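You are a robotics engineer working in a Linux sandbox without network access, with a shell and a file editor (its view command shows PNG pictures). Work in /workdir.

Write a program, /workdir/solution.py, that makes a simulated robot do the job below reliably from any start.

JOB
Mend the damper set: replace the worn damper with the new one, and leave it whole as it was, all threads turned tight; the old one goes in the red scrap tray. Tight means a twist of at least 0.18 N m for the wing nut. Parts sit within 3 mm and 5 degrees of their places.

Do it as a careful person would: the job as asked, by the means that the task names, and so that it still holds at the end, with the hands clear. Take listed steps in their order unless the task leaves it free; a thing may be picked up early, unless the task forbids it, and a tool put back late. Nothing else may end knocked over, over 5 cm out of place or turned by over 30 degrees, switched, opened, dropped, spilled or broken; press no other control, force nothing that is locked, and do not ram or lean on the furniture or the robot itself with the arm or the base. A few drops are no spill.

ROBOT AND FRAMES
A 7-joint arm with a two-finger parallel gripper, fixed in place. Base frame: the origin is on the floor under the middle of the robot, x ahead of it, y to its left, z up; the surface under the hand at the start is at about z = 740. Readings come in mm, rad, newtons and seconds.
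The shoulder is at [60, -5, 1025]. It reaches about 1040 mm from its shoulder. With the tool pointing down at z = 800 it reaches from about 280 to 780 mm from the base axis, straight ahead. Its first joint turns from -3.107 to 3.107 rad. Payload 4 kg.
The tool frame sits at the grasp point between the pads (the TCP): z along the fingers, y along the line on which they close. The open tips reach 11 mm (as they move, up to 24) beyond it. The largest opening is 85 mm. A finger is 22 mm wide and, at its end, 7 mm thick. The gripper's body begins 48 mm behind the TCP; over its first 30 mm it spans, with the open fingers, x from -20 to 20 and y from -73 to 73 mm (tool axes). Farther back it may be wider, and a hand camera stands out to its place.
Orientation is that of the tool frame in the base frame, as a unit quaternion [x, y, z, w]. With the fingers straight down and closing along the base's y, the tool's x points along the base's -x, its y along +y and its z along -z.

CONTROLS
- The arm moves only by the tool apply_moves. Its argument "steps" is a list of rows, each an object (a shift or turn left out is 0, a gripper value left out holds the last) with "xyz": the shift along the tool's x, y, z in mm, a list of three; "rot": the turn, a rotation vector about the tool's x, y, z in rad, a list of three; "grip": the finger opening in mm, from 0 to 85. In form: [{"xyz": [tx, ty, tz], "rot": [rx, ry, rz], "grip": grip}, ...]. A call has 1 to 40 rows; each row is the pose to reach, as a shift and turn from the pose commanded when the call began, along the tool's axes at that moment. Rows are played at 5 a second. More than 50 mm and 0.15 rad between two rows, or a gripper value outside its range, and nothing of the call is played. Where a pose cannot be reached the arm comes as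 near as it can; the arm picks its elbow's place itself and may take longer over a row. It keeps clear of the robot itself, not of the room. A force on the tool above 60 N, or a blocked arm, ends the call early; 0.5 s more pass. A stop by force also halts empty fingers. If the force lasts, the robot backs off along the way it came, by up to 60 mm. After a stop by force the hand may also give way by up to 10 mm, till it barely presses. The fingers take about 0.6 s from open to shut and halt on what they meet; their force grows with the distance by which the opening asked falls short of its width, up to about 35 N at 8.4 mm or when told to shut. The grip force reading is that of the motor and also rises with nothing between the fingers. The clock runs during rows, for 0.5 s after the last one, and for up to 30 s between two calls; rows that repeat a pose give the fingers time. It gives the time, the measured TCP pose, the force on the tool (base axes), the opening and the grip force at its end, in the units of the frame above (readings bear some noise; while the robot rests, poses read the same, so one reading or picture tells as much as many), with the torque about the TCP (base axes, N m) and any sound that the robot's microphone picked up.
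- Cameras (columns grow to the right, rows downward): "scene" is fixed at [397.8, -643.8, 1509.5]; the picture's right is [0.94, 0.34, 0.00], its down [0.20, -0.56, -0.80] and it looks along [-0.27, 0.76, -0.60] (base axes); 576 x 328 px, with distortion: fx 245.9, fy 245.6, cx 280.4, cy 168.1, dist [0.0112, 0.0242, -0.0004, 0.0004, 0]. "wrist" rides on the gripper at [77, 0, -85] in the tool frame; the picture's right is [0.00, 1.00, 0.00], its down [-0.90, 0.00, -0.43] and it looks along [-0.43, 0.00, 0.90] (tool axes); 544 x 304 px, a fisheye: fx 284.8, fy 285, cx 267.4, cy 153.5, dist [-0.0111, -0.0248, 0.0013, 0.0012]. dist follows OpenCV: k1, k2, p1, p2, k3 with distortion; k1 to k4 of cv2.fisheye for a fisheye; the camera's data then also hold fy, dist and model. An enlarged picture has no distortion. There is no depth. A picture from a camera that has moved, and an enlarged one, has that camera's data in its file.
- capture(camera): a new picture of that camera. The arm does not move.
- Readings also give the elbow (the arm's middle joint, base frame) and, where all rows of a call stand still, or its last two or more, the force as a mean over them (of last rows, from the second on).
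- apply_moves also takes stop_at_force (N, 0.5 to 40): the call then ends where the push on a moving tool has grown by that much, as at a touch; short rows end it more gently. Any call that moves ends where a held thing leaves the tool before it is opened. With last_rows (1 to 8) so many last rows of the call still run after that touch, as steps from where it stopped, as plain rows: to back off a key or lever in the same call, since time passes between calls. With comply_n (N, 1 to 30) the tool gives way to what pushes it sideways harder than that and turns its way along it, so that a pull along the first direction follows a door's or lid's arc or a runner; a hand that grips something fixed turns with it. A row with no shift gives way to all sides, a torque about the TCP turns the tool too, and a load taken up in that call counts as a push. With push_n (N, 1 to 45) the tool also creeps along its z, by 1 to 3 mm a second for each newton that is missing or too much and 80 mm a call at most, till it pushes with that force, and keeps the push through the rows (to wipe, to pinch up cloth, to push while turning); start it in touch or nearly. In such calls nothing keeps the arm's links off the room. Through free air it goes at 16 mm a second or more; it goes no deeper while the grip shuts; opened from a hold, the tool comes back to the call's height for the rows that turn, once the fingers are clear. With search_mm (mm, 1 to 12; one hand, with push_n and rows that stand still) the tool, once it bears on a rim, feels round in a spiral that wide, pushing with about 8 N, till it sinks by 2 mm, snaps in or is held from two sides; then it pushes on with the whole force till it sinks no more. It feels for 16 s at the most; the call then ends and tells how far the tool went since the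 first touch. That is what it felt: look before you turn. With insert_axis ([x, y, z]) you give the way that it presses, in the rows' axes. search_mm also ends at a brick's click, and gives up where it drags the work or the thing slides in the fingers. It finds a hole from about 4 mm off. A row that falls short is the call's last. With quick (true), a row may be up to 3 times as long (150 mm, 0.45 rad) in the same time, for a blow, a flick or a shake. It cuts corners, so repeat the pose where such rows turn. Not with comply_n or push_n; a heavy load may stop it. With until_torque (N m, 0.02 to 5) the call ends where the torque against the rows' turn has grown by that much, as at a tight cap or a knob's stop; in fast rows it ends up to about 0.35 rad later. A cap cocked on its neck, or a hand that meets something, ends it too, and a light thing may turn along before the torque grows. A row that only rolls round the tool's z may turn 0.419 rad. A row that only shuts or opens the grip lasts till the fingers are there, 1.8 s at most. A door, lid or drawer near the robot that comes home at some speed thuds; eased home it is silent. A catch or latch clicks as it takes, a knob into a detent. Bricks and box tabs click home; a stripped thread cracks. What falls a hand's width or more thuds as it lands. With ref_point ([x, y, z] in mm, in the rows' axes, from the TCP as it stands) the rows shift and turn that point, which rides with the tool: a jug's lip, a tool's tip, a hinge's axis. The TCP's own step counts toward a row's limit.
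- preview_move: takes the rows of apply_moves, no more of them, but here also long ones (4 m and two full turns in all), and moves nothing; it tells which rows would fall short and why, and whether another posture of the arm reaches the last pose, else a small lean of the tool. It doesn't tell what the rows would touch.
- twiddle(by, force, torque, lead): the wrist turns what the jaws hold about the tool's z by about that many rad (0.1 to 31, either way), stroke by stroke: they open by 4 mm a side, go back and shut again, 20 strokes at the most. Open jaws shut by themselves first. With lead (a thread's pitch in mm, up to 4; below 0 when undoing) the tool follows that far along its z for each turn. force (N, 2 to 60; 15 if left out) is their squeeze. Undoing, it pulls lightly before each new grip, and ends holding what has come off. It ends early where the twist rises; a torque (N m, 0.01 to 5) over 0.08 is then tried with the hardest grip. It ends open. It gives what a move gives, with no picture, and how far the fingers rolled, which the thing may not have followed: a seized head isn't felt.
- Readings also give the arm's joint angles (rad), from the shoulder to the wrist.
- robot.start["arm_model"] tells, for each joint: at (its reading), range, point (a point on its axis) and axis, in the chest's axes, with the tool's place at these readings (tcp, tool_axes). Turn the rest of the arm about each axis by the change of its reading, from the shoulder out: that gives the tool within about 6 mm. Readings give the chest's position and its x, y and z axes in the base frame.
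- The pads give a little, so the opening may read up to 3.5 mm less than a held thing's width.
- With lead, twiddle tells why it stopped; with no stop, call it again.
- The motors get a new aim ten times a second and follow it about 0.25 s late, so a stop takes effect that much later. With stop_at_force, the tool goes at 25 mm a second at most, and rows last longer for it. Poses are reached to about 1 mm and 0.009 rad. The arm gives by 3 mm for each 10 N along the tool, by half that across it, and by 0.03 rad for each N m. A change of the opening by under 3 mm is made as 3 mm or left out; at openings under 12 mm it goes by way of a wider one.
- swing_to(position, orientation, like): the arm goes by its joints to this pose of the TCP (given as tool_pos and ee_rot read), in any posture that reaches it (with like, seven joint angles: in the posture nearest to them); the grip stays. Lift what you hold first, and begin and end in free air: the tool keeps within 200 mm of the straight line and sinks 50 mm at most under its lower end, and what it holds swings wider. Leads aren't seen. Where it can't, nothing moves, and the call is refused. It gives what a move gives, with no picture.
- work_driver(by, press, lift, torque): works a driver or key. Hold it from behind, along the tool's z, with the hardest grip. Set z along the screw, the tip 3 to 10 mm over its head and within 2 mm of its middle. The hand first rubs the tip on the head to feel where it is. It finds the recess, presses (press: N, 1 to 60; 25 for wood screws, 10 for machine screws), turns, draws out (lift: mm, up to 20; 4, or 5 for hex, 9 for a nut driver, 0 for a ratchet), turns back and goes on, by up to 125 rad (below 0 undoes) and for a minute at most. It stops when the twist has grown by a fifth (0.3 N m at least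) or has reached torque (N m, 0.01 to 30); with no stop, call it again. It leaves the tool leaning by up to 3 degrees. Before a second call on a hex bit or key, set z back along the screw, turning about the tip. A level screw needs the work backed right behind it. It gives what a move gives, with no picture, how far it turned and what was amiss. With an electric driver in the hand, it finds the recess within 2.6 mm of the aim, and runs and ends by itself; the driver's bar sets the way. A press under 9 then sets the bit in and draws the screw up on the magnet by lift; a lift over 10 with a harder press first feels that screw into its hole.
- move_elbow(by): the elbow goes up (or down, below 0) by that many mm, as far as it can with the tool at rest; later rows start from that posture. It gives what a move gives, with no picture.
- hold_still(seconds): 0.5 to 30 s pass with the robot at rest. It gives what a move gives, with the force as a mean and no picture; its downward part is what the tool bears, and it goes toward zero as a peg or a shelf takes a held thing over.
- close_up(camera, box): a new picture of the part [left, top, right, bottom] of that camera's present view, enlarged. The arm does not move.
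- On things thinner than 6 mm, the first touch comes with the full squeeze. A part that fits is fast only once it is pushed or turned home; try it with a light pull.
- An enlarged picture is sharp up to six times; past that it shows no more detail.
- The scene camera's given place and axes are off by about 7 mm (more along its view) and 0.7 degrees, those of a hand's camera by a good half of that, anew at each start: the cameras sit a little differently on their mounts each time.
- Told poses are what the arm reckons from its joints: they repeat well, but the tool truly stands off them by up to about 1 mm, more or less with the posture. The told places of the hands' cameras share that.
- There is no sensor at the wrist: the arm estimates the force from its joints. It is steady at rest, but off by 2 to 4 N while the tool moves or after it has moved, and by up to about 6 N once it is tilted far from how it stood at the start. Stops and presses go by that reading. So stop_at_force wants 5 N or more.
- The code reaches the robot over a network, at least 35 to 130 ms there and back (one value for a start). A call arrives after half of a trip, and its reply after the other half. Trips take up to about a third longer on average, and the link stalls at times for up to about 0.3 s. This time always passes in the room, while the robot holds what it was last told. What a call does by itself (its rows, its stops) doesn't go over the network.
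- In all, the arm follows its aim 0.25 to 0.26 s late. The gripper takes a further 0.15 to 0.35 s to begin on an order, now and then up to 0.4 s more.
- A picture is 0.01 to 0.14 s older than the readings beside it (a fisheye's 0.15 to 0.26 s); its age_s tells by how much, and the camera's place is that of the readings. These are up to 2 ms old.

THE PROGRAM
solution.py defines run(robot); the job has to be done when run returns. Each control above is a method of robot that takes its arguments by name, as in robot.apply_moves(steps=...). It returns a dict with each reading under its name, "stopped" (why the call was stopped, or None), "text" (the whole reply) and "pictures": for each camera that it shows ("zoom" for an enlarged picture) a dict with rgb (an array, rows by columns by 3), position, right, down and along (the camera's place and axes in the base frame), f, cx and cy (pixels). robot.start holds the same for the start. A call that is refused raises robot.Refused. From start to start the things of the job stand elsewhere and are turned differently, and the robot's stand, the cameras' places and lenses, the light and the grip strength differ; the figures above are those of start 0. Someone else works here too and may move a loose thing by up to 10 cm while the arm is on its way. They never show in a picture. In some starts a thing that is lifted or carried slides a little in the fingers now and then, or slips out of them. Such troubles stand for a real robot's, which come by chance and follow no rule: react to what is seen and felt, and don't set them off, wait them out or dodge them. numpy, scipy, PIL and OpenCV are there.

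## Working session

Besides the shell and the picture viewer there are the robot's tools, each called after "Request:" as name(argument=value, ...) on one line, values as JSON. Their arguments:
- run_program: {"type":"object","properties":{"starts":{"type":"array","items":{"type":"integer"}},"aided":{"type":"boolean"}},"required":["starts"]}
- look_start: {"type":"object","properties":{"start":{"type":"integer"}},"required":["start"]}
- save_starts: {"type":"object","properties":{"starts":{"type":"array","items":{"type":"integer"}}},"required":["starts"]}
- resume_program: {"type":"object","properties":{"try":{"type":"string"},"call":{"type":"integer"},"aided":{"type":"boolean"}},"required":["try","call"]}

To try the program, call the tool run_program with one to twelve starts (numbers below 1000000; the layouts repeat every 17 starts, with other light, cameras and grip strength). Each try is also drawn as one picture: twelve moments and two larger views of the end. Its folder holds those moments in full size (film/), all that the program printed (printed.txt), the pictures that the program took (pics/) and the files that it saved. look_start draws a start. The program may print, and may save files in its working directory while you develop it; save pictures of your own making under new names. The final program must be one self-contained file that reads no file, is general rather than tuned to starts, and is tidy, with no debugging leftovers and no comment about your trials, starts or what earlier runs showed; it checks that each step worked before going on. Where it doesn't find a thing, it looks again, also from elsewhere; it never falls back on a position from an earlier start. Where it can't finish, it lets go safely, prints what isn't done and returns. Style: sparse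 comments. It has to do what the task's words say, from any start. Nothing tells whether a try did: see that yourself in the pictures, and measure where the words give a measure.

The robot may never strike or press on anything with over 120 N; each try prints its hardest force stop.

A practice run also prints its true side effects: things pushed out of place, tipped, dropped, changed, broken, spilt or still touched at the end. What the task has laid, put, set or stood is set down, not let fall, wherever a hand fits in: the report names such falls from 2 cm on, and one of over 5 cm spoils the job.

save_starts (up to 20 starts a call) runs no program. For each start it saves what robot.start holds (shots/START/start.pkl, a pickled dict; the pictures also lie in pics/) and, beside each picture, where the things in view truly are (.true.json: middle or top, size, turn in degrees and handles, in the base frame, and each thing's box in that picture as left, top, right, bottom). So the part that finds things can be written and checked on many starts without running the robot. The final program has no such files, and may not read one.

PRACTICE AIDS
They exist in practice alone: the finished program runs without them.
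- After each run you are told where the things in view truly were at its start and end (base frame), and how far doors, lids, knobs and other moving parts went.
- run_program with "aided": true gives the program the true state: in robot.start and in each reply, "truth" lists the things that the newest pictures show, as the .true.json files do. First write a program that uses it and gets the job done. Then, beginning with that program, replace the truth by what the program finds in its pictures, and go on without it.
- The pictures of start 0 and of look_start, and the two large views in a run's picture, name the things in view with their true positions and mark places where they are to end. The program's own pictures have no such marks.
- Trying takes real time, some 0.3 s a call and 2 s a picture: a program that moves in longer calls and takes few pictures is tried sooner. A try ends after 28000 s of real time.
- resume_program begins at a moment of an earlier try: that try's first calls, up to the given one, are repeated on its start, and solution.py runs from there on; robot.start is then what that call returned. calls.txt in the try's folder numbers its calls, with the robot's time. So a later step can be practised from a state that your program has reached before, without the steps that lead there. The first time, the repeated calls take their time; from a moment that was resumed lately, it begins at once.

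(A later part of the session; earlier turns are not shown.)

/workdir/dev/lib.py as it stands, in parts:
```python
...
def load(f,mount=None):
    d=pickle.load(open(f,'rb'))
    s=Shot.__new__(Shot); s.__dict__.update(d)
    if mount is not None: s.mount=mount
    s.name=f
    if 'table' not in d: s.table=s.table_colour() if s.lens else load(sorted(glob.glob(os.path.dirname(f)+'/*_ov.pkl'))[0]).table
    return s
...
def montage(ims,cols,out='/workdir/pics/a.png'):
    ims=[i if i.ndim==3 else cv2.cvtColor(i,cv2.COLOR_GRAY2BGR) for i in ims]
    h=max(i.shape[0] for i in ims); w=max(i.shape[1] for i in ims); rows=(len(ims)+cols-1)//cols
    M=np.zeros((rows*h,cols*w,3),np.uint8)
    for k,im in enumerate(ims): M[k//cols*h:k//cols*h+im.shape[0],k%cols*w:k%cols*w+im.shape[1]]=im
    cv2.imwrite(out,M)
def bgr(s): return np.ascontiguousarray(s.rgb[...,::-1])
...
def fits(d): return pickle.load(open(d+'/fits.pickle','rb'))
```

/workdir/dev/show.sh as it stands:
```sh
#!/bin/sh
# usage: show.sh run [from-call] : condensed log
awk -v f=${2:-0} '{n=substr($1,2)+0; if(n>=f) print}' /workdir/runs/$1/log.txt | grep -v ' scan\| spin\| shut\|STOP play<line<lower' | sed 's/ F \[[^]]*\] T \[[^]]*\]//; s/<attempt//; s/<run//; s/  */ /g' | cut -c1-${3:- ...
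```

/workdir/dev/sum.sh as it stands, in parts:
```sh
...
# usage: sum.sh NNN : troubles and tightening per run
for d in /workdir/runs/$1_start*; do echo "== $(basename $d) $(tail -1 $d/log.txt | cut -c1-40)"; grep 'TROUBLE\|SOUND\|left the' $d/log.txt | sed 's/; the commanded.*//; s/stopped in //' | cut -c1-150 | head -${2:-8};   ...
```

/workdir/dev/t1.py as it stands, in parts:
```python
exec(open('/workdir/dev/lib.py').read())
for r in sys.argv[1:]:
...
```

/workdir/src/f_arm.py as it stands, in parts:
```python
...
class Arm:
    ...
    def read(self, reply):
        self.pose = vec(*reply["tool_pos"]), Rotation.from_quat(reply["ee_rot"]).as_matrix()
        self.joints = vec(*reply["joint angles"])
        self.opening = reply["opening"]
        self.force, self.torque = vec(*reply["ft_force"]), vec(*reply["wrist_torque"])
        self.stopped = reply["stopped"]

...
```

```bash
cd /workdir && dev/show.sh 027_start4 418 220 | head -24; echo; dev/show.sh 027_start9 383 220 | head -24; echo; dev/show.sh 027_start7 559 260 | head -60; ls runs/027_start4 | grep -v pkl
```

```text
[418 689s] SAVED nut_off1
[418 689s] STEP rail_off ()
[423 697s] spot rail [ 229.57 -389.83 740. ] [-240. 120. 0.]
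[430 706s] fit reach_for<take<rail_off RAIL [44] 0.83 [ 109.75 -630.18 840.64] rv[ -0. 0.1 -90. ] d [ 0.13 -0.32 0. ] [ 0.01 -0.04 0.01]
[432 709s] lower reach_for<take<rail_off left 0.0 p [ 147.7 -631. 866.5] err [-0.09 -0.82 -0.08] [ 0.34 -0.11 -0.13] g 40.0 q [-1.46 0.94 -0.06 0.95 0.05 1.26 1.41] 
[439 717s] fit look_in_hand<rail_off RAIL [45] 0.88 [-38.14 -0.12 25.74] rv[-126.8 -127.1 -0.4] d [-0.1 0.2 0.03] [ 0.09 -0.06 -0.08]
[441 719s] STOP play<go<lay stopped in row 7: the held thing left the tool; the commanded pose is now the measured one
[441 719s] TROUBLE check_hold<play<go a part slipped out of the fingers
[442 721s] let go rail [ 183.85 -522.61 887.62] rv[ -0.1 0.1 -89.8]
[472 764s] TROUBLE find_rail<rail_off the rail is nowhere to be seen
[482 777s] go view<search<find_rail p [-101.6 -581.2 962.5] err [-1.21 0.91 0.7 ] [-0.35 0.05 -0.19] g 85.3 q [-1.82 0.51 0.14 1.56 -0.33 0.7 0.57] 
[493 792s] go view<search<find_rail p [ 340.4 -582.7 960.5] err [ 0.79 -0.69 -1.3 ] [ 0.06 -0.02 -0.09] g 85.3 q [-0.94 0.62 0.14 1.35 0.17 0.81 -0.63] 
[506 811s] TROUBLE find_rail<rail_off the rail is nowhere to be seen
[535 851s] fit find_rail<rail_off RAIL [71, 72] 0.27 [ 270.77 -562.85 739.39] rv[ -0.2 0.3 -60.6] d [-3.8 -0.05 -0.61] [-0.07 0.34 1.12]
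[537 856s] go view<search<find_rail p [-340.4 -371.8 960.3] err [ 0.03 0.37 -1.5 ] [0.24 0.03 0.15] g 85.3 q [-2.7 0.49 -0.16 1.59 -0.36 0.86 1.21] 
[543 864s] TROUBLE find_rail<rail_off the rail is nowhere to be seen

[383 598s] SAVED nut_off1
[383 598s] STEP rail_off ()
[388 607s] spot rail [399.41 110.24 740. ] [-180. 0. 0.]
[392 613s] go reach_for<take<rail_off p [579.9 146.4 892.5] err [ 0.41 -1.74 0.53] [ 0.24 -0.08 0.19] g 40.0 q [ 0.2 0.68 -0.12 1.39 0.08 1.07 1.24] 
[394 614s] fit reach_for<take<rail_off RAIL [42] 0.91 [579.65 110.39 841. ] rv[ 0. 0.1 -0. ] d [0.24 0.25 0.04] [ 0.03 0. -0.01]
[396 617s] lower reach_for<take<rail_off left 0.0 p [579.2 147.9 866.1] err [-0.53 -0.48 -0.87] [ 0.16 -0. 0.2 ] g 40.0 q [ 0.2 0.72 -0.12 1.42 0.09 1.01 1.23] 
[403 624s] fit look_in_hand<rail_off RAIL [43] 0.94 [-38.52 0.23 26.5 ] rv[-127.4 -127.1 0.3] d [ 0.08 -0.38 0.04] [-0.17 -0.12 0.13]
[405 627s] STOP play<go<lay stopped in row 6: the held thing left the tool; the commanded pose is now the measured one
[405 627s] TROUBLE check_hold<play<go a part slipped out of the fingers
[406 628s] let go rail [478.69 117.97 888.56] rv[-0.1 -0.2 -0.2]
[419 648s] fit find_rail<rail_off RAIL [45, 46] 0.28 [529.18 174.23 740.19] rv[-0.2 0.1 -0.6] d [1.48 1.26 0.19] [-0.17 0.09 -0.57]
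[425 657s] fit find_rail<rail_off RAIL [47, 48] 0.28 [529.08 256.8 740.48] rv[-0.2 -0. -0.7] d [-1.61 -0.17 0.48] [-0.22 0. 1.82]
[434 673s] fit find_rail<rail_off RAIL [50, 51] 0.12 [514.19 153.77 740.1 ] rv[ 0. -0.2 -0.2] d [-6.5 -0.2 0.1] [ 0.02 -0.18 -0.25]
[440 682s] fit find_rail<rail_off RAIL [52, 53] 0.13 [527.19 240.02 739.7 ] rv[ 0.3 0. -2.2] d [ 3.49 2.05 -0.3 ] [0.32 0.04 0.42]
[446 691s] fit find_rail<rail_off RAIL [54, 55] 0.15 [514.82 68.2 740.19] rv[-0.1 -0. 0.1] d [ 0.13 -1.77 0.19] [-0.06 -0. 0.07]
[456 708s] fit find_rail<rail_off RAIL [57, 58] 0.35 [495.46 152.8 740.62] rv[ 0.1 -0. -0.6] d [-2.84 1.65 0.62] [ 0.13 -0.03 -0.58]
[461 716s] go view<search<find_rail p [322.4 160.3 961.6] err [ 0.76 0.02 -0.2 ] [0. 0.16 0.03] g 85.3 q [-0.27 -0.11 -1. 2.31 0.33 0.61 -0.99] 
[475 737s] fit find_rail<rail_off RAIL [62, 63] 0.38 [494.65 95.47 739.09] rv[-0.6 -0. -0.4] d [-3.88 5.32 -0.91] [-0.62 -0.01 2.17]
[477 743s] go view<search<find_rail p [320.3 390.7 962. ] err [-1.47 0.42 0.2 ] [ 0.11 -0.17 0.05] g 85.3 q [ 1.25 0.36 0.01 1.79 0.51 0.91 -1.54] 
[487 759s] TROUBLE find_rail<rail_off the rail is nowhere to be seen
[498 776s] fit find_rail<rail_off RAIL [68, 69] 0.33 [528.33 175.84 740.26] rv[ 0.4 0.1 -0.6] d [0.64 2.87 0.26] [ 0.39 0.08 -0.56]
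[504 785s] fit find_rail<rail_off RAIL [70, 71] 0.31 [529.09 256.77 740.64] rv[-0. -0. -0.8] d [-1.6 -0.2 0.64] [-0.03 -0.03 1.75]
[514 802s] fit find_rail<rail_off RAIL [73, 74] 0.11 [514.12 149.23 740.21] rv[-0. -0.2 -0.1] d [-6.57 -1.74 0.21] [-0.03 -0.19 -0.11]
[520 811s] fit find_rail<rail_off RAIL [75, 76] 0.12 [516.42 65.5 739.93] rv[-0. -0.1 1. ] d [-4.27 -1.47 -0.07] [-0.05 -0.08 0.97]

[559 874s] fit best:see_in_slot<new_in DAMPER [72, 73] 0.92 [629.72 299.33 825.39] rv[-1.2 -0.2 0.1]
[559 874s] TRUE slot new damper [630.0, 294.0, 802.0] -90.0 0
[559 874s] TRUE slot worn damper [522.0, 553.0, 755.0] -14.0 90
[559 874s] SAVED new_in
[559 874s] STEP rail_back ()
[566 883s] fit reach_for<take<rail_back RAIL [74] 0.54 [481.05 8.97 742.77] rv[-0.4 0.2 -0.5] d [ 0.78 -0.01 -0.03] [-0.12 0.02 -0.17]
[568 886s] lower reach_for<take<rail_back left 0.0 p [481.3 47. 769.2] err [-0.14 -0.08 0.55] [-0.08 -0.24 0.13] g 40.0 q [ 0.01 0.69 -0.15 1.93 0.19 0.53 1.28] 
[575 892s] fit look_in_hand<rail_back RAIL [75] 0.61 [-37.87 -0.04 25.27] rv[127.6 126.8 0. ] d [-0.11 -0.1 0.03] [-0.06 0.13 0.16]
[581 901s] fit look_in_hand<aim_at<rail_back RAIL [76] 0.51 [-37.88 0.01 25.33] rv[127.5 126.7 0.4] d [-0.01 0.05 0.06] [ 0.01 -0.28 -0.01]
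[581 901s] fit best:look_in_hand<aim_at<rail_back RAIL [76] 0.58 [-33.95 0.02 27.12] rv[-127.4 -126.5 0.5]
[581 901s] fit refit_set<aim_at<rail_back SET [76] 0.52 [629.63 309.34 740.85] rv[0. 0.1 0.1] d [-0.26 -0.2 0.06] [ 0.07 0.01 -0.01]
[588 907s] fit look_in_hand<aim_at<rail_back RAIL [77] 0.57 [-33.95 -0.03 27.1 ] rv[-127.3 -126.5 0.7] d [-0. -0.05 -0.02] [-0.02 0.15 0.06]
[588 907s] fit refit_set<aim_at<rail_back SET [77] 0.5 [629.76 309.41 741.16] rv[-0. 0.1 0.1] d [-0.13 -0.13 0.36] [ 0.02 0.01 -0.02]
[592 913s] lower rail_back left 10.7 p [629.2 343.7 876.5] err [-1.3 0.1 0.5] [0. 0. 0.08] g 17.9 q [ 0.49 1.02 -0.17 0.74 0.16 1.39 0.96] 
[594 914s] fit look_in_hand<rail_back RAIL [78] 0.24 [-33.95 0.09 27.03] rv[-127.4 -125.9 1.1] d [-0. 0.12 -0.07] [ 0.08 0.38 -0.33]
[594 914s] fit best:look_in_hand<rail_back RAIL [78] 0.59 [-26.64 -0.13 29.93] rv[-122.2 -122.2 11.9]
[594 914s] TROUBLE rail_back the rail does not go over its studs
[597 917s] fit look_in_hand<rail_back RAIL [79] 0.48 [-26.44 -0.24 29.93] rv[-122.1 -122.3 11.9] d [ 0.2 -0.11 -0. ] [-0.06 -0.04 0.09]
[597 917s] fit best:look_in_hand<rail_back RAIL [79] 0.61 [-20.07 -0.19 28.8 ] rv[-122.2 -122.3 12. ]
[602 921s] fit look_in_hand<aim_at<rail_back RAIL [80] 0.57 [-20.05 -0.09 28.83] rv[-122.2 -122.2 12.1] d [0.02 0.1 0.03] [ 0.04 0.13 -0.06]
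[602 921s] fit refit_set<aim_at<rail_back SET [80] 0.52 [629.78 309.41 741.17] rv[-0.1 0.1 0.1] d [-0.11 -0.13 0.38] [-0.01 0.01 0.02]
[609 927s] fit look_in_hand<aim_at<rail_back RAIL [81] 0.56 [-20.03 -0.01 28.88] rv[-122.1 -122.1 12.2] d [0.02 0.08 0.05] [ 0.03 0.14 -0.02]
[609 927s] fit refit_set<aim_at<rail_back SET [81] 0.49 [629.74 309.6 741.22] rv[-0. 0.1 0.1] d [-0.15 0.06 0.43] [-0. 0.01 -0.02]
[617 936s] lower rail_back left 10.5 p [629.9 334.6 874.4] err [-0.3 -0.8 0.3] [-0.24 -0.08 0.01] g 17.9 q [ 0.57 1.14 -0.1 0.51 0.23 1.62 0.95] 
[619 937s] fit look_in_hand<rail_back RAIL [82] 0.3 [-20.03 -0.3 28.87] rv[-121. -123. 12.5] d [-0. -0.29 -0.01] [0.02 0.18 0.95]
[619 937s] fit best:look_in_hand<rail_back RAIL [82] 0.64 [-16.02 -0.1 32.06] rv[-116.7 -117. 21.4]
[619 937s] TROUBLE rail_back the rail does not go over its studs
[622 940s] fit look_in_hand<rail_back RAIL [83] 0.62 [-16.03 -0.1 32.08] rv[-116.8 -117.1 21.4] d [-0.01 -0.01 0.02] [-0. -0.07 0.01]
[627 944s] fit look_in_hand<aim_at<rail_back RAIL [84] 0.62 [-16. -0.08 32.12] rv[-116.8 -117.1 21.4] d [0.03 0.03 0.04] [ 0. 0.01 -0.01]
[627 944s] fit refit_set<aim_at<rail_back SET [84] 0.53 [629.57 309.52 741.02] rv[-0.1 0.1 0.1] d [-0.32 -0.02 0.23] [-0.09 0.03 -0.01]
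[634 950s] fit look_in_hand<aim_at<rail_back RAIL [85] 0.65 [-15.99 -0.04 32.14] rv[-116.7 -117. 21.4] d [0.01 0.03 0.02] [ 0.01 0.07 -0.01]
[634 950s] fit refit_set<aim_at<rail_back SET [85] 0.5 [629.8 309.58 741.14] rv[-0.1 0.1 0.1] d [-0.09 0.04 0.35] [-0.1 0.03 -0.03]
[642 959s] lower rail_back left 8.4 p [627.8 333.6 872.3] err [-1.1 -0.5 -0.3] [0. 0. 0.] g 17.9 q [0.66 1.27 0.1 0.24 0.17 1.83 0.98] 
[644 960s] fit look_in_hand<rail_back RAIL [86] 0.31 [-15.99 -0.14 32.14] rv[-115.4 -118.1 21.4] d [ 0.01 -0.1 0.01] [0.35 0.19 1.12]
[644 960s] fit best:look_in_hand<rail_back RAIL [86] 0.69 [-9.39 -0.07 31.55] rv[-111.5 -111.9 29.2]
[644 960s] TROUBLE rail_back the rail does not go over its studs
[647 963s] fit look_in_hand<rail_back RAIL [87] 0.7 [-9.39 -0. 31.55] rv[-111.6 -111.9 29.1] d [-0. 0.07 -0. ] [ 0.02 -0.03 -0.04]
[651 967s] SWING go<rail_back p [608.6 316.7 888.6] err [0. 0. 0.] [0. 0. 0.] g 17.9 q [0.7 1.35 0.08 0.07 0.33 2.03 1.01] 
[652 968s] TROUBLE go<rail_back the way down is barred
calls.txt
film
film.png
fits.pickle
log.txt
pics
printed.txt
solution.py
state_nut_off0_297.pickle
state_nut_off1_418.pickle
state_prepare_34.pickle
state_ready_damper_177.pickle
```

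```bash
cd /workdir && cat > dev/v.py <<'E'
exec(open('/workdir/dev/lib.py').read())
run=sys.argv[1]; cols=int(sys.argv[2]); nos=list(map(int,sys.argv[3:]))
F=fits('/workdir/runs/'+run)
ims=[]
for n in nos:
    s=load(glob.glob(f'/workdir/runs/{run}/{n:03d}_*.pkl')[0]); im=bgr(s)
    k=600/max(im.shape[:2]); im=cv2.resize(im,None,fx=k,fy=k,interpolation=cv2.INTER_AREA if k<1 else cv2.INTER_CUBIC)
    cv2.putText(im,str(n),(5,20),0,0.7,(0,255,255),2); ims.append(im)
montage(ims,cols)
E
python dev/v.py 027_start7 3 74 75 76 77 78 80
```

```text
(no output)
```

View /workdir/pics/a.png

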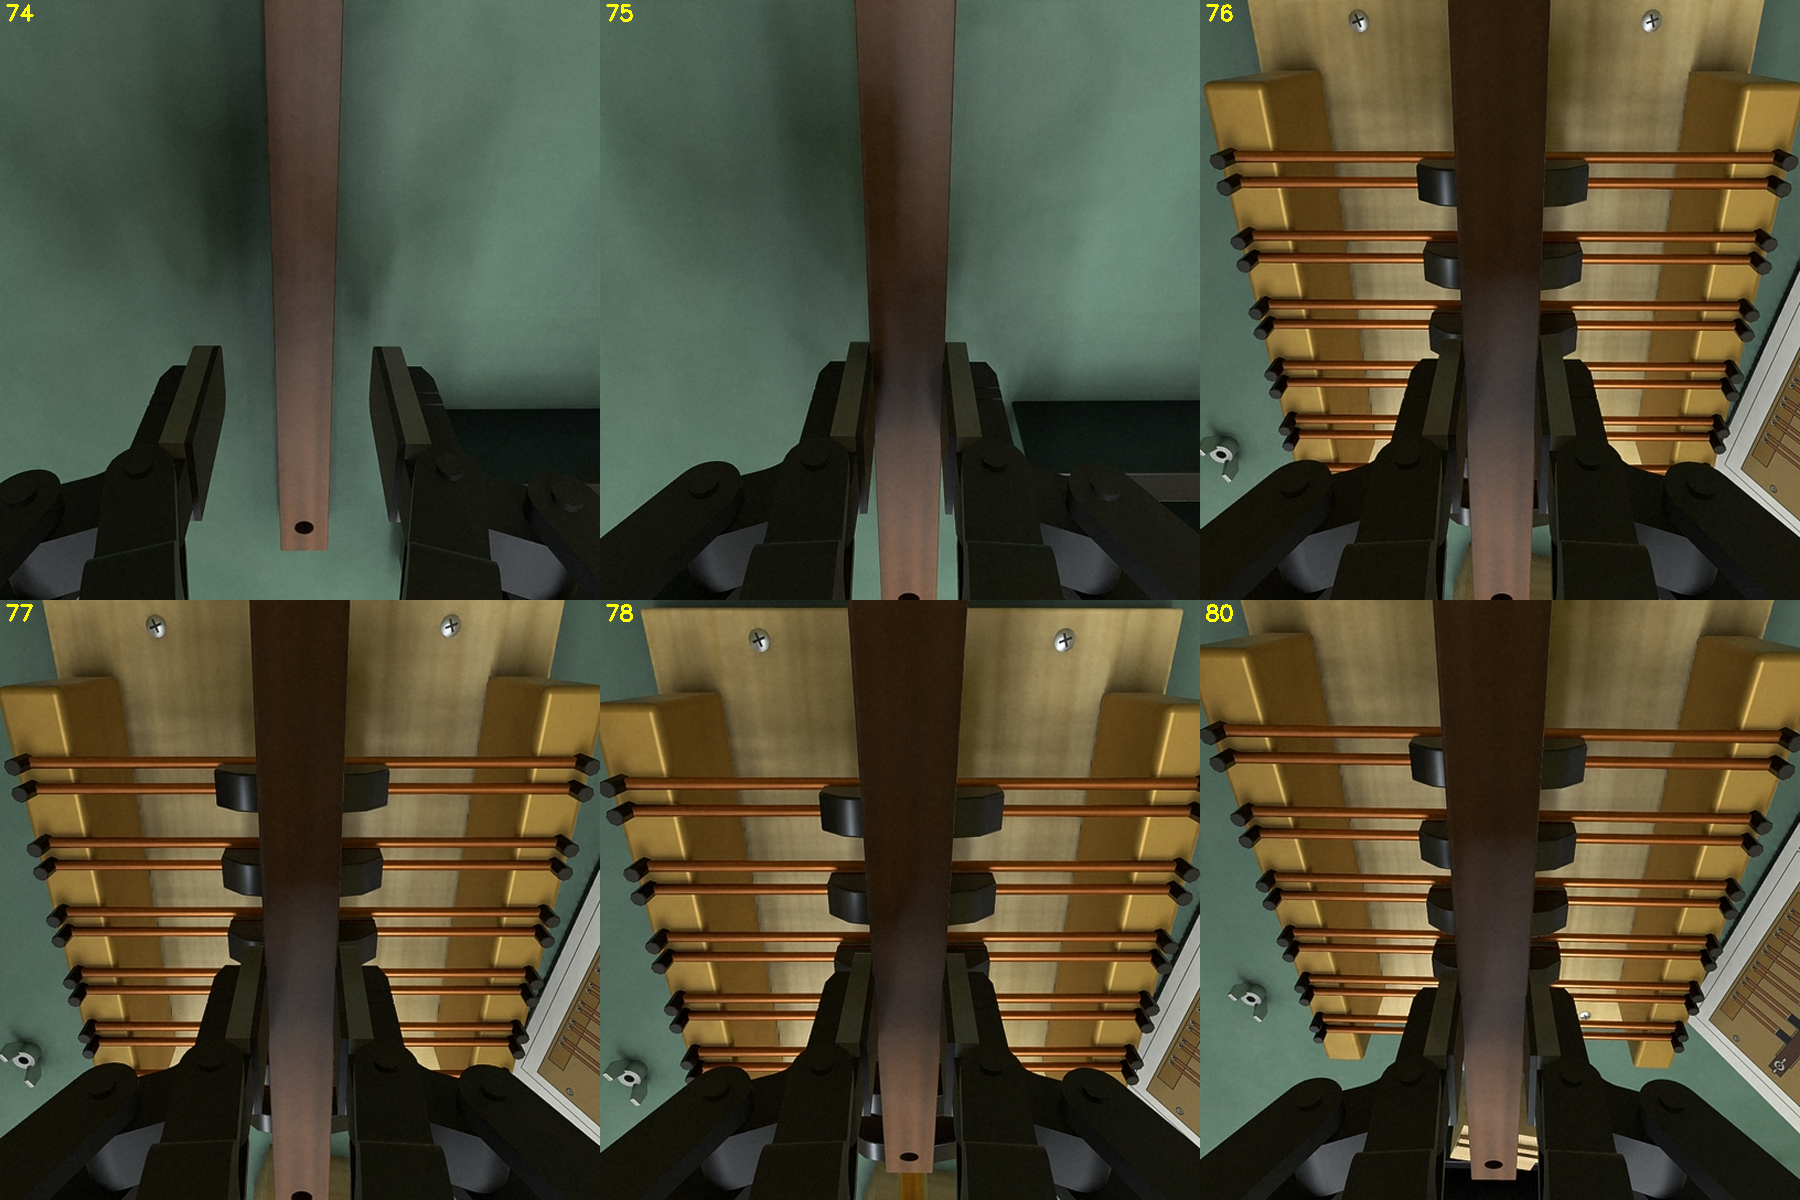

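```bash
cd /workdir && sed -n '143,189p' runs/027_start7/log.txt | grep -v ' scan\| spin' | cut -c1-230; python dev/v.py 027_start7 3 $(grep -A12 'STEP rail_off' runs/027_start7/log.txt | grep -o 'RAIL \[[0-9]*\]' | grep -o '[0-9]*' | uniq) 74; python - <<'E'
import glob,json
for f in sorted(glob.glob('/workdir/runs/027_start7/pics/*.true.json'))[::1]:
    for t in json.load(open(f))['things']:
        if 'rail' in t['name']: print(f[-25:],t['name'],t.get('centre'),t.get('yaw'))
E
```

```text
[392 641s] STEP rail_off ()
[425 692s] spot rail [480.33   9.32 740.  ] [-150. -300.    0.]
[430 698s]   fit reach_for<take<rail_off RAIL [54] 0.85 [629.86 309.59 840.76] rv[-0.   0.   0.1] d [-0.04  0.05 -0.03] [ 0.01 -0.01  0.04]
[432 701s] lower reach_for<take<rail_off left 0.0 p [629.4 347.6 865.2] err [-0.4  -0.01 -1.56] [-0.16  0.16 -0.12] F [-0.6  1.9  0. ] T [-0.32 -0.08  0.08] g 40.0 q [ 0.41  1.07 -0.46  0.74  0.4   1.4   0.86] 
[435 704s] shut p [630.3 347.8 867.5] err [0.5  0.19 0.74] [-0.08 -0.24  0.28] F [-0.7  0.9 -0.7] T [-0.23 -0.09 -0.07] g 17.9 q [ 0.41  1.07 -0.46  0.74  0.41  1.39  0.86] 
[439 709s]   fit look_in_hand<rail_off<attempt RAIL [55] 0.91 [-38.18  -0.51  26.81] rv[-126.9 -127.2   -0.5] d [-0.01  0.31  0.03] [ 0.17 -0.02 -0.17]
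[446 719s]   fit look_in_hand<lay<rail_off RAIL [56] 0.87 [-38.16  -0.63  26.71] rv[-126.4 -126.7    0.6] d [ 0.02 -0.12 -0.1 ] [-0.02  0.96  0.  ]
[448 722s] STOP play<line<lower stopped in row 8: the force on the tool changed by as much as was asked; the commanded pose now lies on the row's line, as far along as the tool got
[450 724s] lower lay<rail_off<attempt left 8.6 p [480.9  47.7 768.7] err [ 0.3 -0.1  0.3] [ 0.16 -0.    0.  ] F [0.6 0.9 0.8] T [-0.33  0.02 -0.11] g 17.9 q [-0.06  0.71 -0.27  1.93  0.38  0.56  1.09] 
[452 726s] let go rail [480.27   8.99 742.8 ] rv[-0.2  0.2 -0.3]
[453 727s] SAVED rail_off
[453 727s] STEP worn_out ()
[470 753s]   fit best:see_in_slot<worn_out<attempt DAMPER [59, 60] 0.7 [630.09 298.96 825.74] rv[-1.4 -0.   0.1]
[470 753s]   TRUE slot new damper [435.0, 283.0, 751.0] -57.0 90
[470 753s]   TRUE slot worn damper [630.0, 294.0, 802.0] -90.0 0
[476 759s]   fit reach_for<take<worn_out DAMPER [61] 0.76 [630.26 298.46 825.72] rv[-0.6 -0.3  0.4] d [ 0.17 -0.5  -0.02] [ 0.79 -0.23  0.3 ]
[478 762s] lower reach_for<take<worn_out left 0.0 p [630.2 291.2 838.4] err [-0.1   0.8  -0.35] [-0.25 -0.01 -0.46] F [ 0.2 -1.1  1.3] T [-0.05 -0.23 -0.05] g 66.0 q [ 0.23  0.9   0.04  1.31 -0.75  0.95 -1.32] 
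[481 765s] shut p [630.1 290.2 839.2] err [-0.2  -0.2   0.45] [-0.07 -0.02  0.13] F [ 0.  -0.6  1.4] T [ 0.02 -0.09 -0.08] g 54.0 q [ 0.23  0.9   0.04  1.3  -0.75  0.96 -1.32] 
[485 771s]   fit look_in_hand<worn_out<attempt DAMPER [62] 0.8 [ 0.59 -0.33 15.67] rv[ 108.8 -108.1  -32.4] d [ 0.19 -0.11 -0.13] [-0.07 -0.28  0.33]
[490 781s]   fit look_in_hand<lay<worn_out DAMPER [63] 0.85 [ 0.86 -0.29 15.37] rv[ 108.6 -108.   -32.7] d [ 0.27  0.03 -0.3 ] [ 0.06  0.23 -0.12]
[492 785s] STOP play<line<lower stopped in row 11: the force on the tool changed by as much as was asked; the commanded pose now lies on the row's line, as far along as the tool got
[494 787s] lower lay<worn_out<attempt left 6.3 p [491.2 558.1 766.6] err [-0.1 -0.6 -0.1] [-0.01 -0.11  0.  ] F [-2.1  0.8  1.6] T [-0.11 -0.43 -0.02] g 54.0 q [ 1.35  1.18  0.45  1.03  0.28  0.86 -1.55] 
[496 789s] let go worn damper [500.92 556.77 754.67] rv[-57.3 -47.8  68.5]
[497 790s] SAVED worn_out
[497 790s] STEP new_in ()
[501 796s] go view<search<find_damper p [396.3 304.9 892. ] err [0.88 1.36 0.18] [-0.22  0.27 -0.13] F [-1.1  0.   1.9] T [-0.09 -0.22  0.05] g 84.8 q [ 1.25  0.41  0.39  2.03  0.38  0.5  -1.23] 
[510 809s]   fit best:measure_damper<find_damper<ready_damper DAMPER [65, 66] 0.68 [425.11 303.6  747.07] rv[-88.4 -19.7  19.6]
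[520 825s]   fit reach_for<take<insert DAMPER [68] 0.69 [425.32 303.28 746.92] rv[-88.5 -19.6  19.7] d [ 0.21 -0.33 -0.15] [-0.09  0.07 -0.02]
[522 828s] lower reach_for<take<insert left 0.0 p [420.7 310.9 760.9] err [-0.6  -0.96  0.33] [-0.19  0.23 -0.05] F [-1.7  0.7  1. ] T [ 0.12 -0.18  0.28] g 66.0 q [ 1.28  1.29  0.27  1.15  0.51  1.5  -2.48] 
[524 830s] shut p [421.3 312.2 760.5] err [-0.    0.34 -0.07] [-0.09 -0.2  -0.16] F [-3.   0.1 -1.1] T [-0.11 -0.5   0.4 ] g 54.0 q [ 1.28  1.29  0.27  1.15  0.51  1.5  -2.49] 
[528 834s]   fit look_in_hand<insert<new_in DAMPER [69] 0.72 [-7.48 -0.22 15.03] rv[ 111.  -111.7  -28.3] d [-0.21 -0.37 -0.05] [-0.1  -0.05 -0.03]
[533 842s]   fit look_in_hand<aim_at<insert DAMPER [70] 0.69 [-7.45 -0.32 15.1 ] rv[ 111.3 -111.6  -28.5] d [ 0.03 -0.1   0.07] [ 0.22 -0.02  0.12]
[533 842s]   fit refit_set<aim_at<insert SET [70] 0.64 [630.42 309.88 740.88] rv[ 0.  -0.1  0.2] d [0.52 0.34 0.08] [ 0.09 -0.1   0.07]
[540 848s]   fit look_in_hand<aim_at<insert DAMPER [71] 0.62 [-7.59 -0.3  15.16] rv[ 111.6 -111.9  -27.9] d [-0.13  0.01  0.06] [-0.04 -0.64  0.01]
[540 848s]   fit refit_set<aim_at<insert SET [71] 0.68 [630.22 309.73 741.11] rv[ 0.  -0.   0.1] d [0.33 0.2  0.32] [ 0.07 -0.06  0.04]
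[547 858s] lower insert<new_in<attempt left 0.0 p [629.6 285.  838.8] err [-0.35 -0.3  -0.03] [ 0.21 -0.01 -0.31] F [ 2.2 -1.6  1.5] T [ 0.15 -0.26 -0.1 ] g 54.0 q [ 0.16  0.9  -0.15  1.28 -0.46  0.9  -1.55] 
[548 859s] let go new damper [629.95 298.83 828.99] rv[ 0.2 -0.  -0.2]
[559 874s]   fit best:see_in_slot<new_in<attempt DAMPER [72, 73] 0.92 [629.72 299.33 825.39] rv[-1.2 -0.2  0.1]
[559 874s]   TRUE slot new damper [630.0, 294.0, 802.0] -90.0 0
[559 874s]   TRUE slot worn damper [522.0, 553.0, 755.0] -14.0 90
[559 874s] SAVED new_in
[559 874s] STEP rail_back ()
```

View /workdir/pics/a.png

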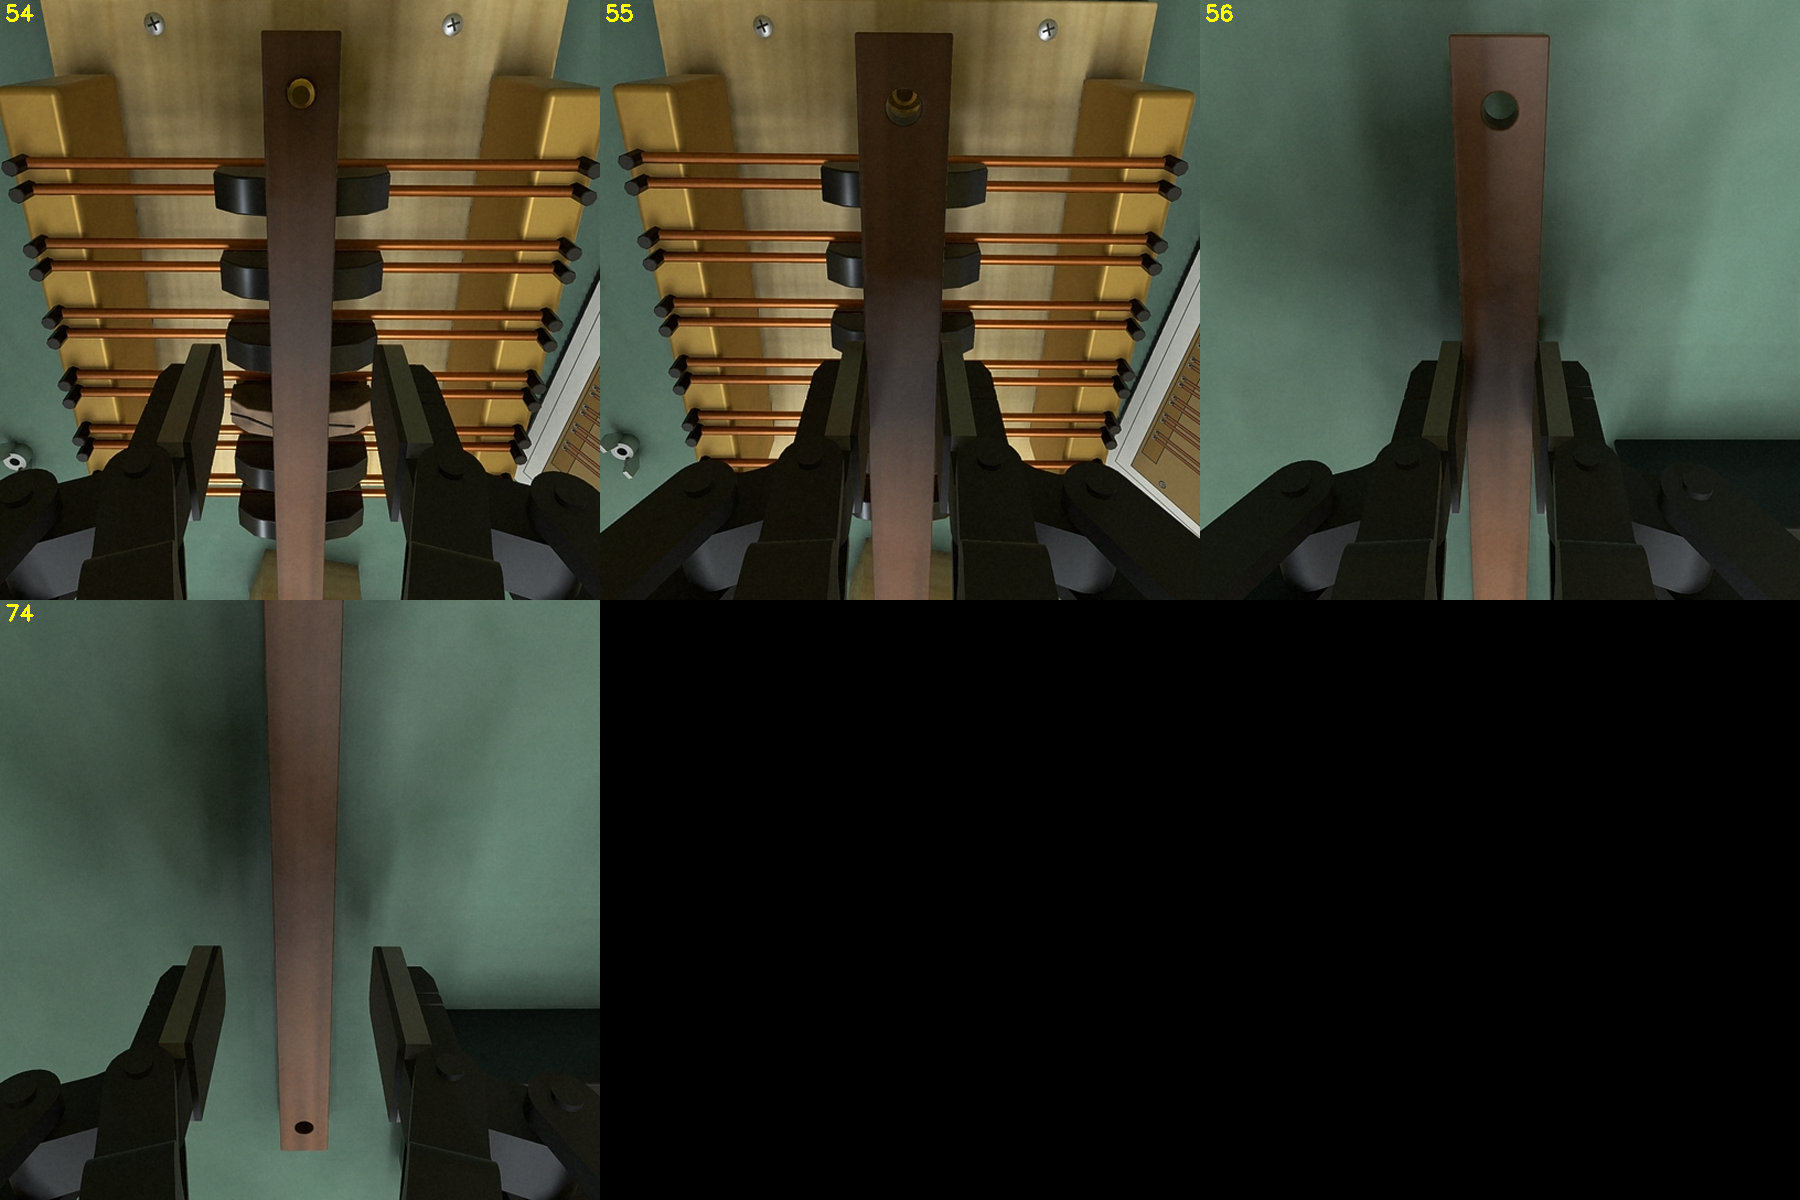

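```bash
cd /workdir && python dev/v.py 027_start4 2 71 72 && cp pics/a.png pics/b.png && python dev/v.py 027_start9 2 57 58 && python - <<'E'
import cv2,numpy as np,json,glob
a=cv2.imread('/workdir/pics/a.png');b=cv2.imread('/workdir/pics/b.png')
cv2.imwrite('/workdir/pics/a.png',np.vstack([b,a]))
for f in glob.glob('/workdir/shots/0/pics/*.true.json'):
    for t in json.load(open(f))['things']: print(f[-20:],t)
E
```

```text
/000_wrist.true.json {'name': 'damper', 'centre': [580.0, 281.0, 802.0], 'size': [22.0, 54.0, 69.0], 'yaw': -90.0, 'tilt': 0, 'foot_top_z': [767.0, 836.0], 'box': [323, 154, 344, 177]}
/000_wrist.true.json {'name': 'damper', 'centre': [580.0, 252.0, 802.0], 'size': [22.0, 54.0, 69.0], 'yaw': -90.0, 'tilt': 0, 'foot_top_z': [767.0, 836.0], 'box': [303, 154, 323, 177]}
/000_wrist.true.json {'name': 'damper', 'centre': [580.0, 223.0, 802.0], 'size': [22.0, 54.0, 69.0], 'yaw': -90.0, 'tilt': 0, 'foot_top_z': [767.0, 836.0], 'box': [285, 154, 302, 178]}
/000_wrist.true.json {'name': 'new damper', 'centre': [650.0, 60.0, 750.0], 'size': [22.0, 54.0, 69.0], 'yaw': 94.0, 'tilt': 88, 'foot_top_z': [729.0, 771.0], 'box': [179, 170, 210, 211]}
/000_wrist.true.json {'name': 'damper', 'centre': [580.0, 165.0, 802.0], 'size': [22.0, 54.0, 69.0], 'yaw': -90.0, 'tilt': 0, 'foot_top_z': [767.0, 836.0], 'box': [243, 154, 258, 196]}
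/000_wrist.true.json {'name': 'damper', 'centre': [580.0, 136.0, 802.0], 'size': [22.0, 54.0, 69.0], 'yaw': -90.0, 'tilt': 0, 'foot_top_z': [767.0, 836.0], 'box': [222, 154, 237, 177]}
/000_wrist.true.json {'name': 'damper rail', 'centre': [580.0, 210.0, 848.0], 'size': [242.0, 18.0, 16.0], 'yaw': -90.0, 'tilt': 0, 'foot_top_z': [840.0, 856.0], 'box': [189, 176, 375, 195]}
/000_wrist.true.json {'name': 'wing nut', 'centre': [580.0, 318.0, 865.0], 'size': [32.0, 14.0, 18.0], 'yaw': -90.0, 'tilt': 0, 'foot_top_z': [856.0, 874.0], 'box': [355, 182, 381, 196]}
/000_wrist.true.json {'name': 'wing nut', 'centre': [580.0, 102.0, 865.0], 'size': [32.0, 14.0, 18.0], 'yaw': -90.0, 'tilt': 0, 'foot_top_z': [856.0, 874.0], 'box': [185, 185, 211, 198]}
/000_wrist.true.json {'name': 'worn damper', 'centre': [580.0, 194.0, 802.0], 'size': [22.0, 54.0, 69.0], 'yaw': -90.0, 'tilt': 0, 'foot_top_z': [767.0, 836.0], 'box': [263, 154, 279, 178]}
/000_wrist.true.json {'name': 'red scrap tray', 'top': [577.0, 476.0, 744.0], 'size': [120.0, 140.0], 'yaw': 97.0}
/000_wrist.true.json {'name': 'damper stand', 'centre': [624.0, -24.0, 766.0], 'size': [54.0, 70.0, 52.0], 'yaw': -103.0, 'tilt': 0, 'foot_top_z': [740.0, 792.0], 'box': [125, 154, 164, 209]}
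/000_wrist.true.json {'name': 'key slip', 'centre': [590.0, -99.0, 757.0], 'size': [243.0, 13.0, 34.0], 'yaw': 0.0, 'tilt': 0, 'foot_top_z': [740.0, 774.0], 'box': [86, 90, 129, 222]}
/000_wrist.true.json {'name': 'scrap tray', 'centre': [577.0, 476.0, 752.0], 'size': [130.0, 150.0, 25.0], 'yaw': -83.0, 'tilt': 0, 'foot_top_z': [740.0, 765.0], 'box': [392, 104, 463, 196]}
/000_scene.true.json {'name': 'damper', 'centre': [580.0, 281.0, 802.0], 'size': [22.0, 54.0, 69.0], 'yaw': -90.0, 'tilt': 0, 'foot_top_z': [767.0, 836.0], 'box': [384, 180, 398, 186]}
/000_scene.true.json {'name': 'damper', 'centre': [580.0, 252.0, 802.0], 'size': [22.0, 54.0, 69.0], 'yaw': -90.0, 'tilt': 0, 'foot_top_z': [767.0, 836.0], 'box': [384, 184, 398, 191]}
/000_scene.true.json {'name': 'damper', 'centre': [580.0, 223.0, 802.0], 'size': [22.0, 54.0, 69.0], 'yaw': -90.0, 'tilt': 0, 'foot_top_z': [767.0, 836.0], 'box': [384, 189, 399, 195]}
/000_scene.true.json {'name': 'new damper', 'centre': [650.0, 60.0, 750.0], 'size': [22.0, 54.0, 69.0], 'yaw': 94.0, 'tilt': 88, 'foot_top_z': [729.0, 771.0], 'box': [395, 232, 417, 248]}
/000_scene.true.json {'name': 'damper', 'centre': [580.0, 165.0, 802.0], 'size': [22.0, 54.0, 69.0], 'yaw': -90.0, 'tilt': 0, 'foot_top_z': [767.0, 836.0], 'box': [383, 198, 399, 205]}
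/000_scene.true.json {'name': 'damper', 'centre': [580.0, 136.0, 802.0], 'size': [22.0, 54.0, 69.0], 'yaw': -90.0, 'tilt': 0, 'foot_top_z': [767.0, 836.0], 'box': [383, 202, 399, 210]}
/000_scene.true.json {'name': 'damper rail', 'centre': [580.0, 210.0, 848.0], 'size': [242.0, 18.0, 16.0], 'yaw': -90.0, 'tilt': 0, 'foot_top_z': [840.0, 856.0], 'box': [390, 171, 396, 212]}
/000_scene.true.json {'name': 'wing nut', 'centre': [580.0, 318.0, 865.0], 'size': [32.0, 14.0, 18.0], 'yaw': -90.0, 'tilt': 0, 'foot_top_z': [856.0, 874.0]}
/000_scene.true.json {'name': 'wing nut', 'centre': [580.0, 102.0, 865.0], 'size': [32.0, 14.0, 18.0], 'yaw': -90.0, 'tilt': 0, 'foot_top_z': [856.0, 874.0], 'box': [391, 201, 396, 209]}
/000_scene.true.json {'name': 'worn damper', 'centre': [580.0, 194.0, 802.0], 'size': [22.0, 54.0, 69.0], 'yaw': -90.0, 'tilt': 0, 'foot_top_z': [767.0, 836.0], 'box': [383, 193, 399, 200]}
/000_scene.true.json {'name': 'red scrap tray', 'top': [577.0, 476.0, 744.0], 'size': [120.0, 140.0], 'yaw': 97.0}
/000_scene.true.json {'name': 'damper stand', 'centre': [624.0, -24.0, 766.0], 'size': [54.0, 70.0, 52.0], 'yaw': -103.0, 'tilt': 0, 'foot_top_z': [740.0, 792.0], 'box': [386, 239, 415, 269]}
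/000_scene.true.json {'name': 'key slip', 'centre': [590.0, -99.0, 757.0], 'size': [243.0, 13.0, 34.0], 'yaw': 0.0, 'tilt': 0, 'foot_top_z': [740.0, 774.0], 'box': [351, 255, 433, 288]}
/000_scene.true.json {'name': 'scrap tray', 'centre': [577.0, 476.0, 752.0], 'size': [130.0, 150.0, 25.0], 'yaw': -83.0, 'tilt': 0, 'foot_top_z': [740.0, 765.0], 'box': [370, 161, 404, 183]}
```

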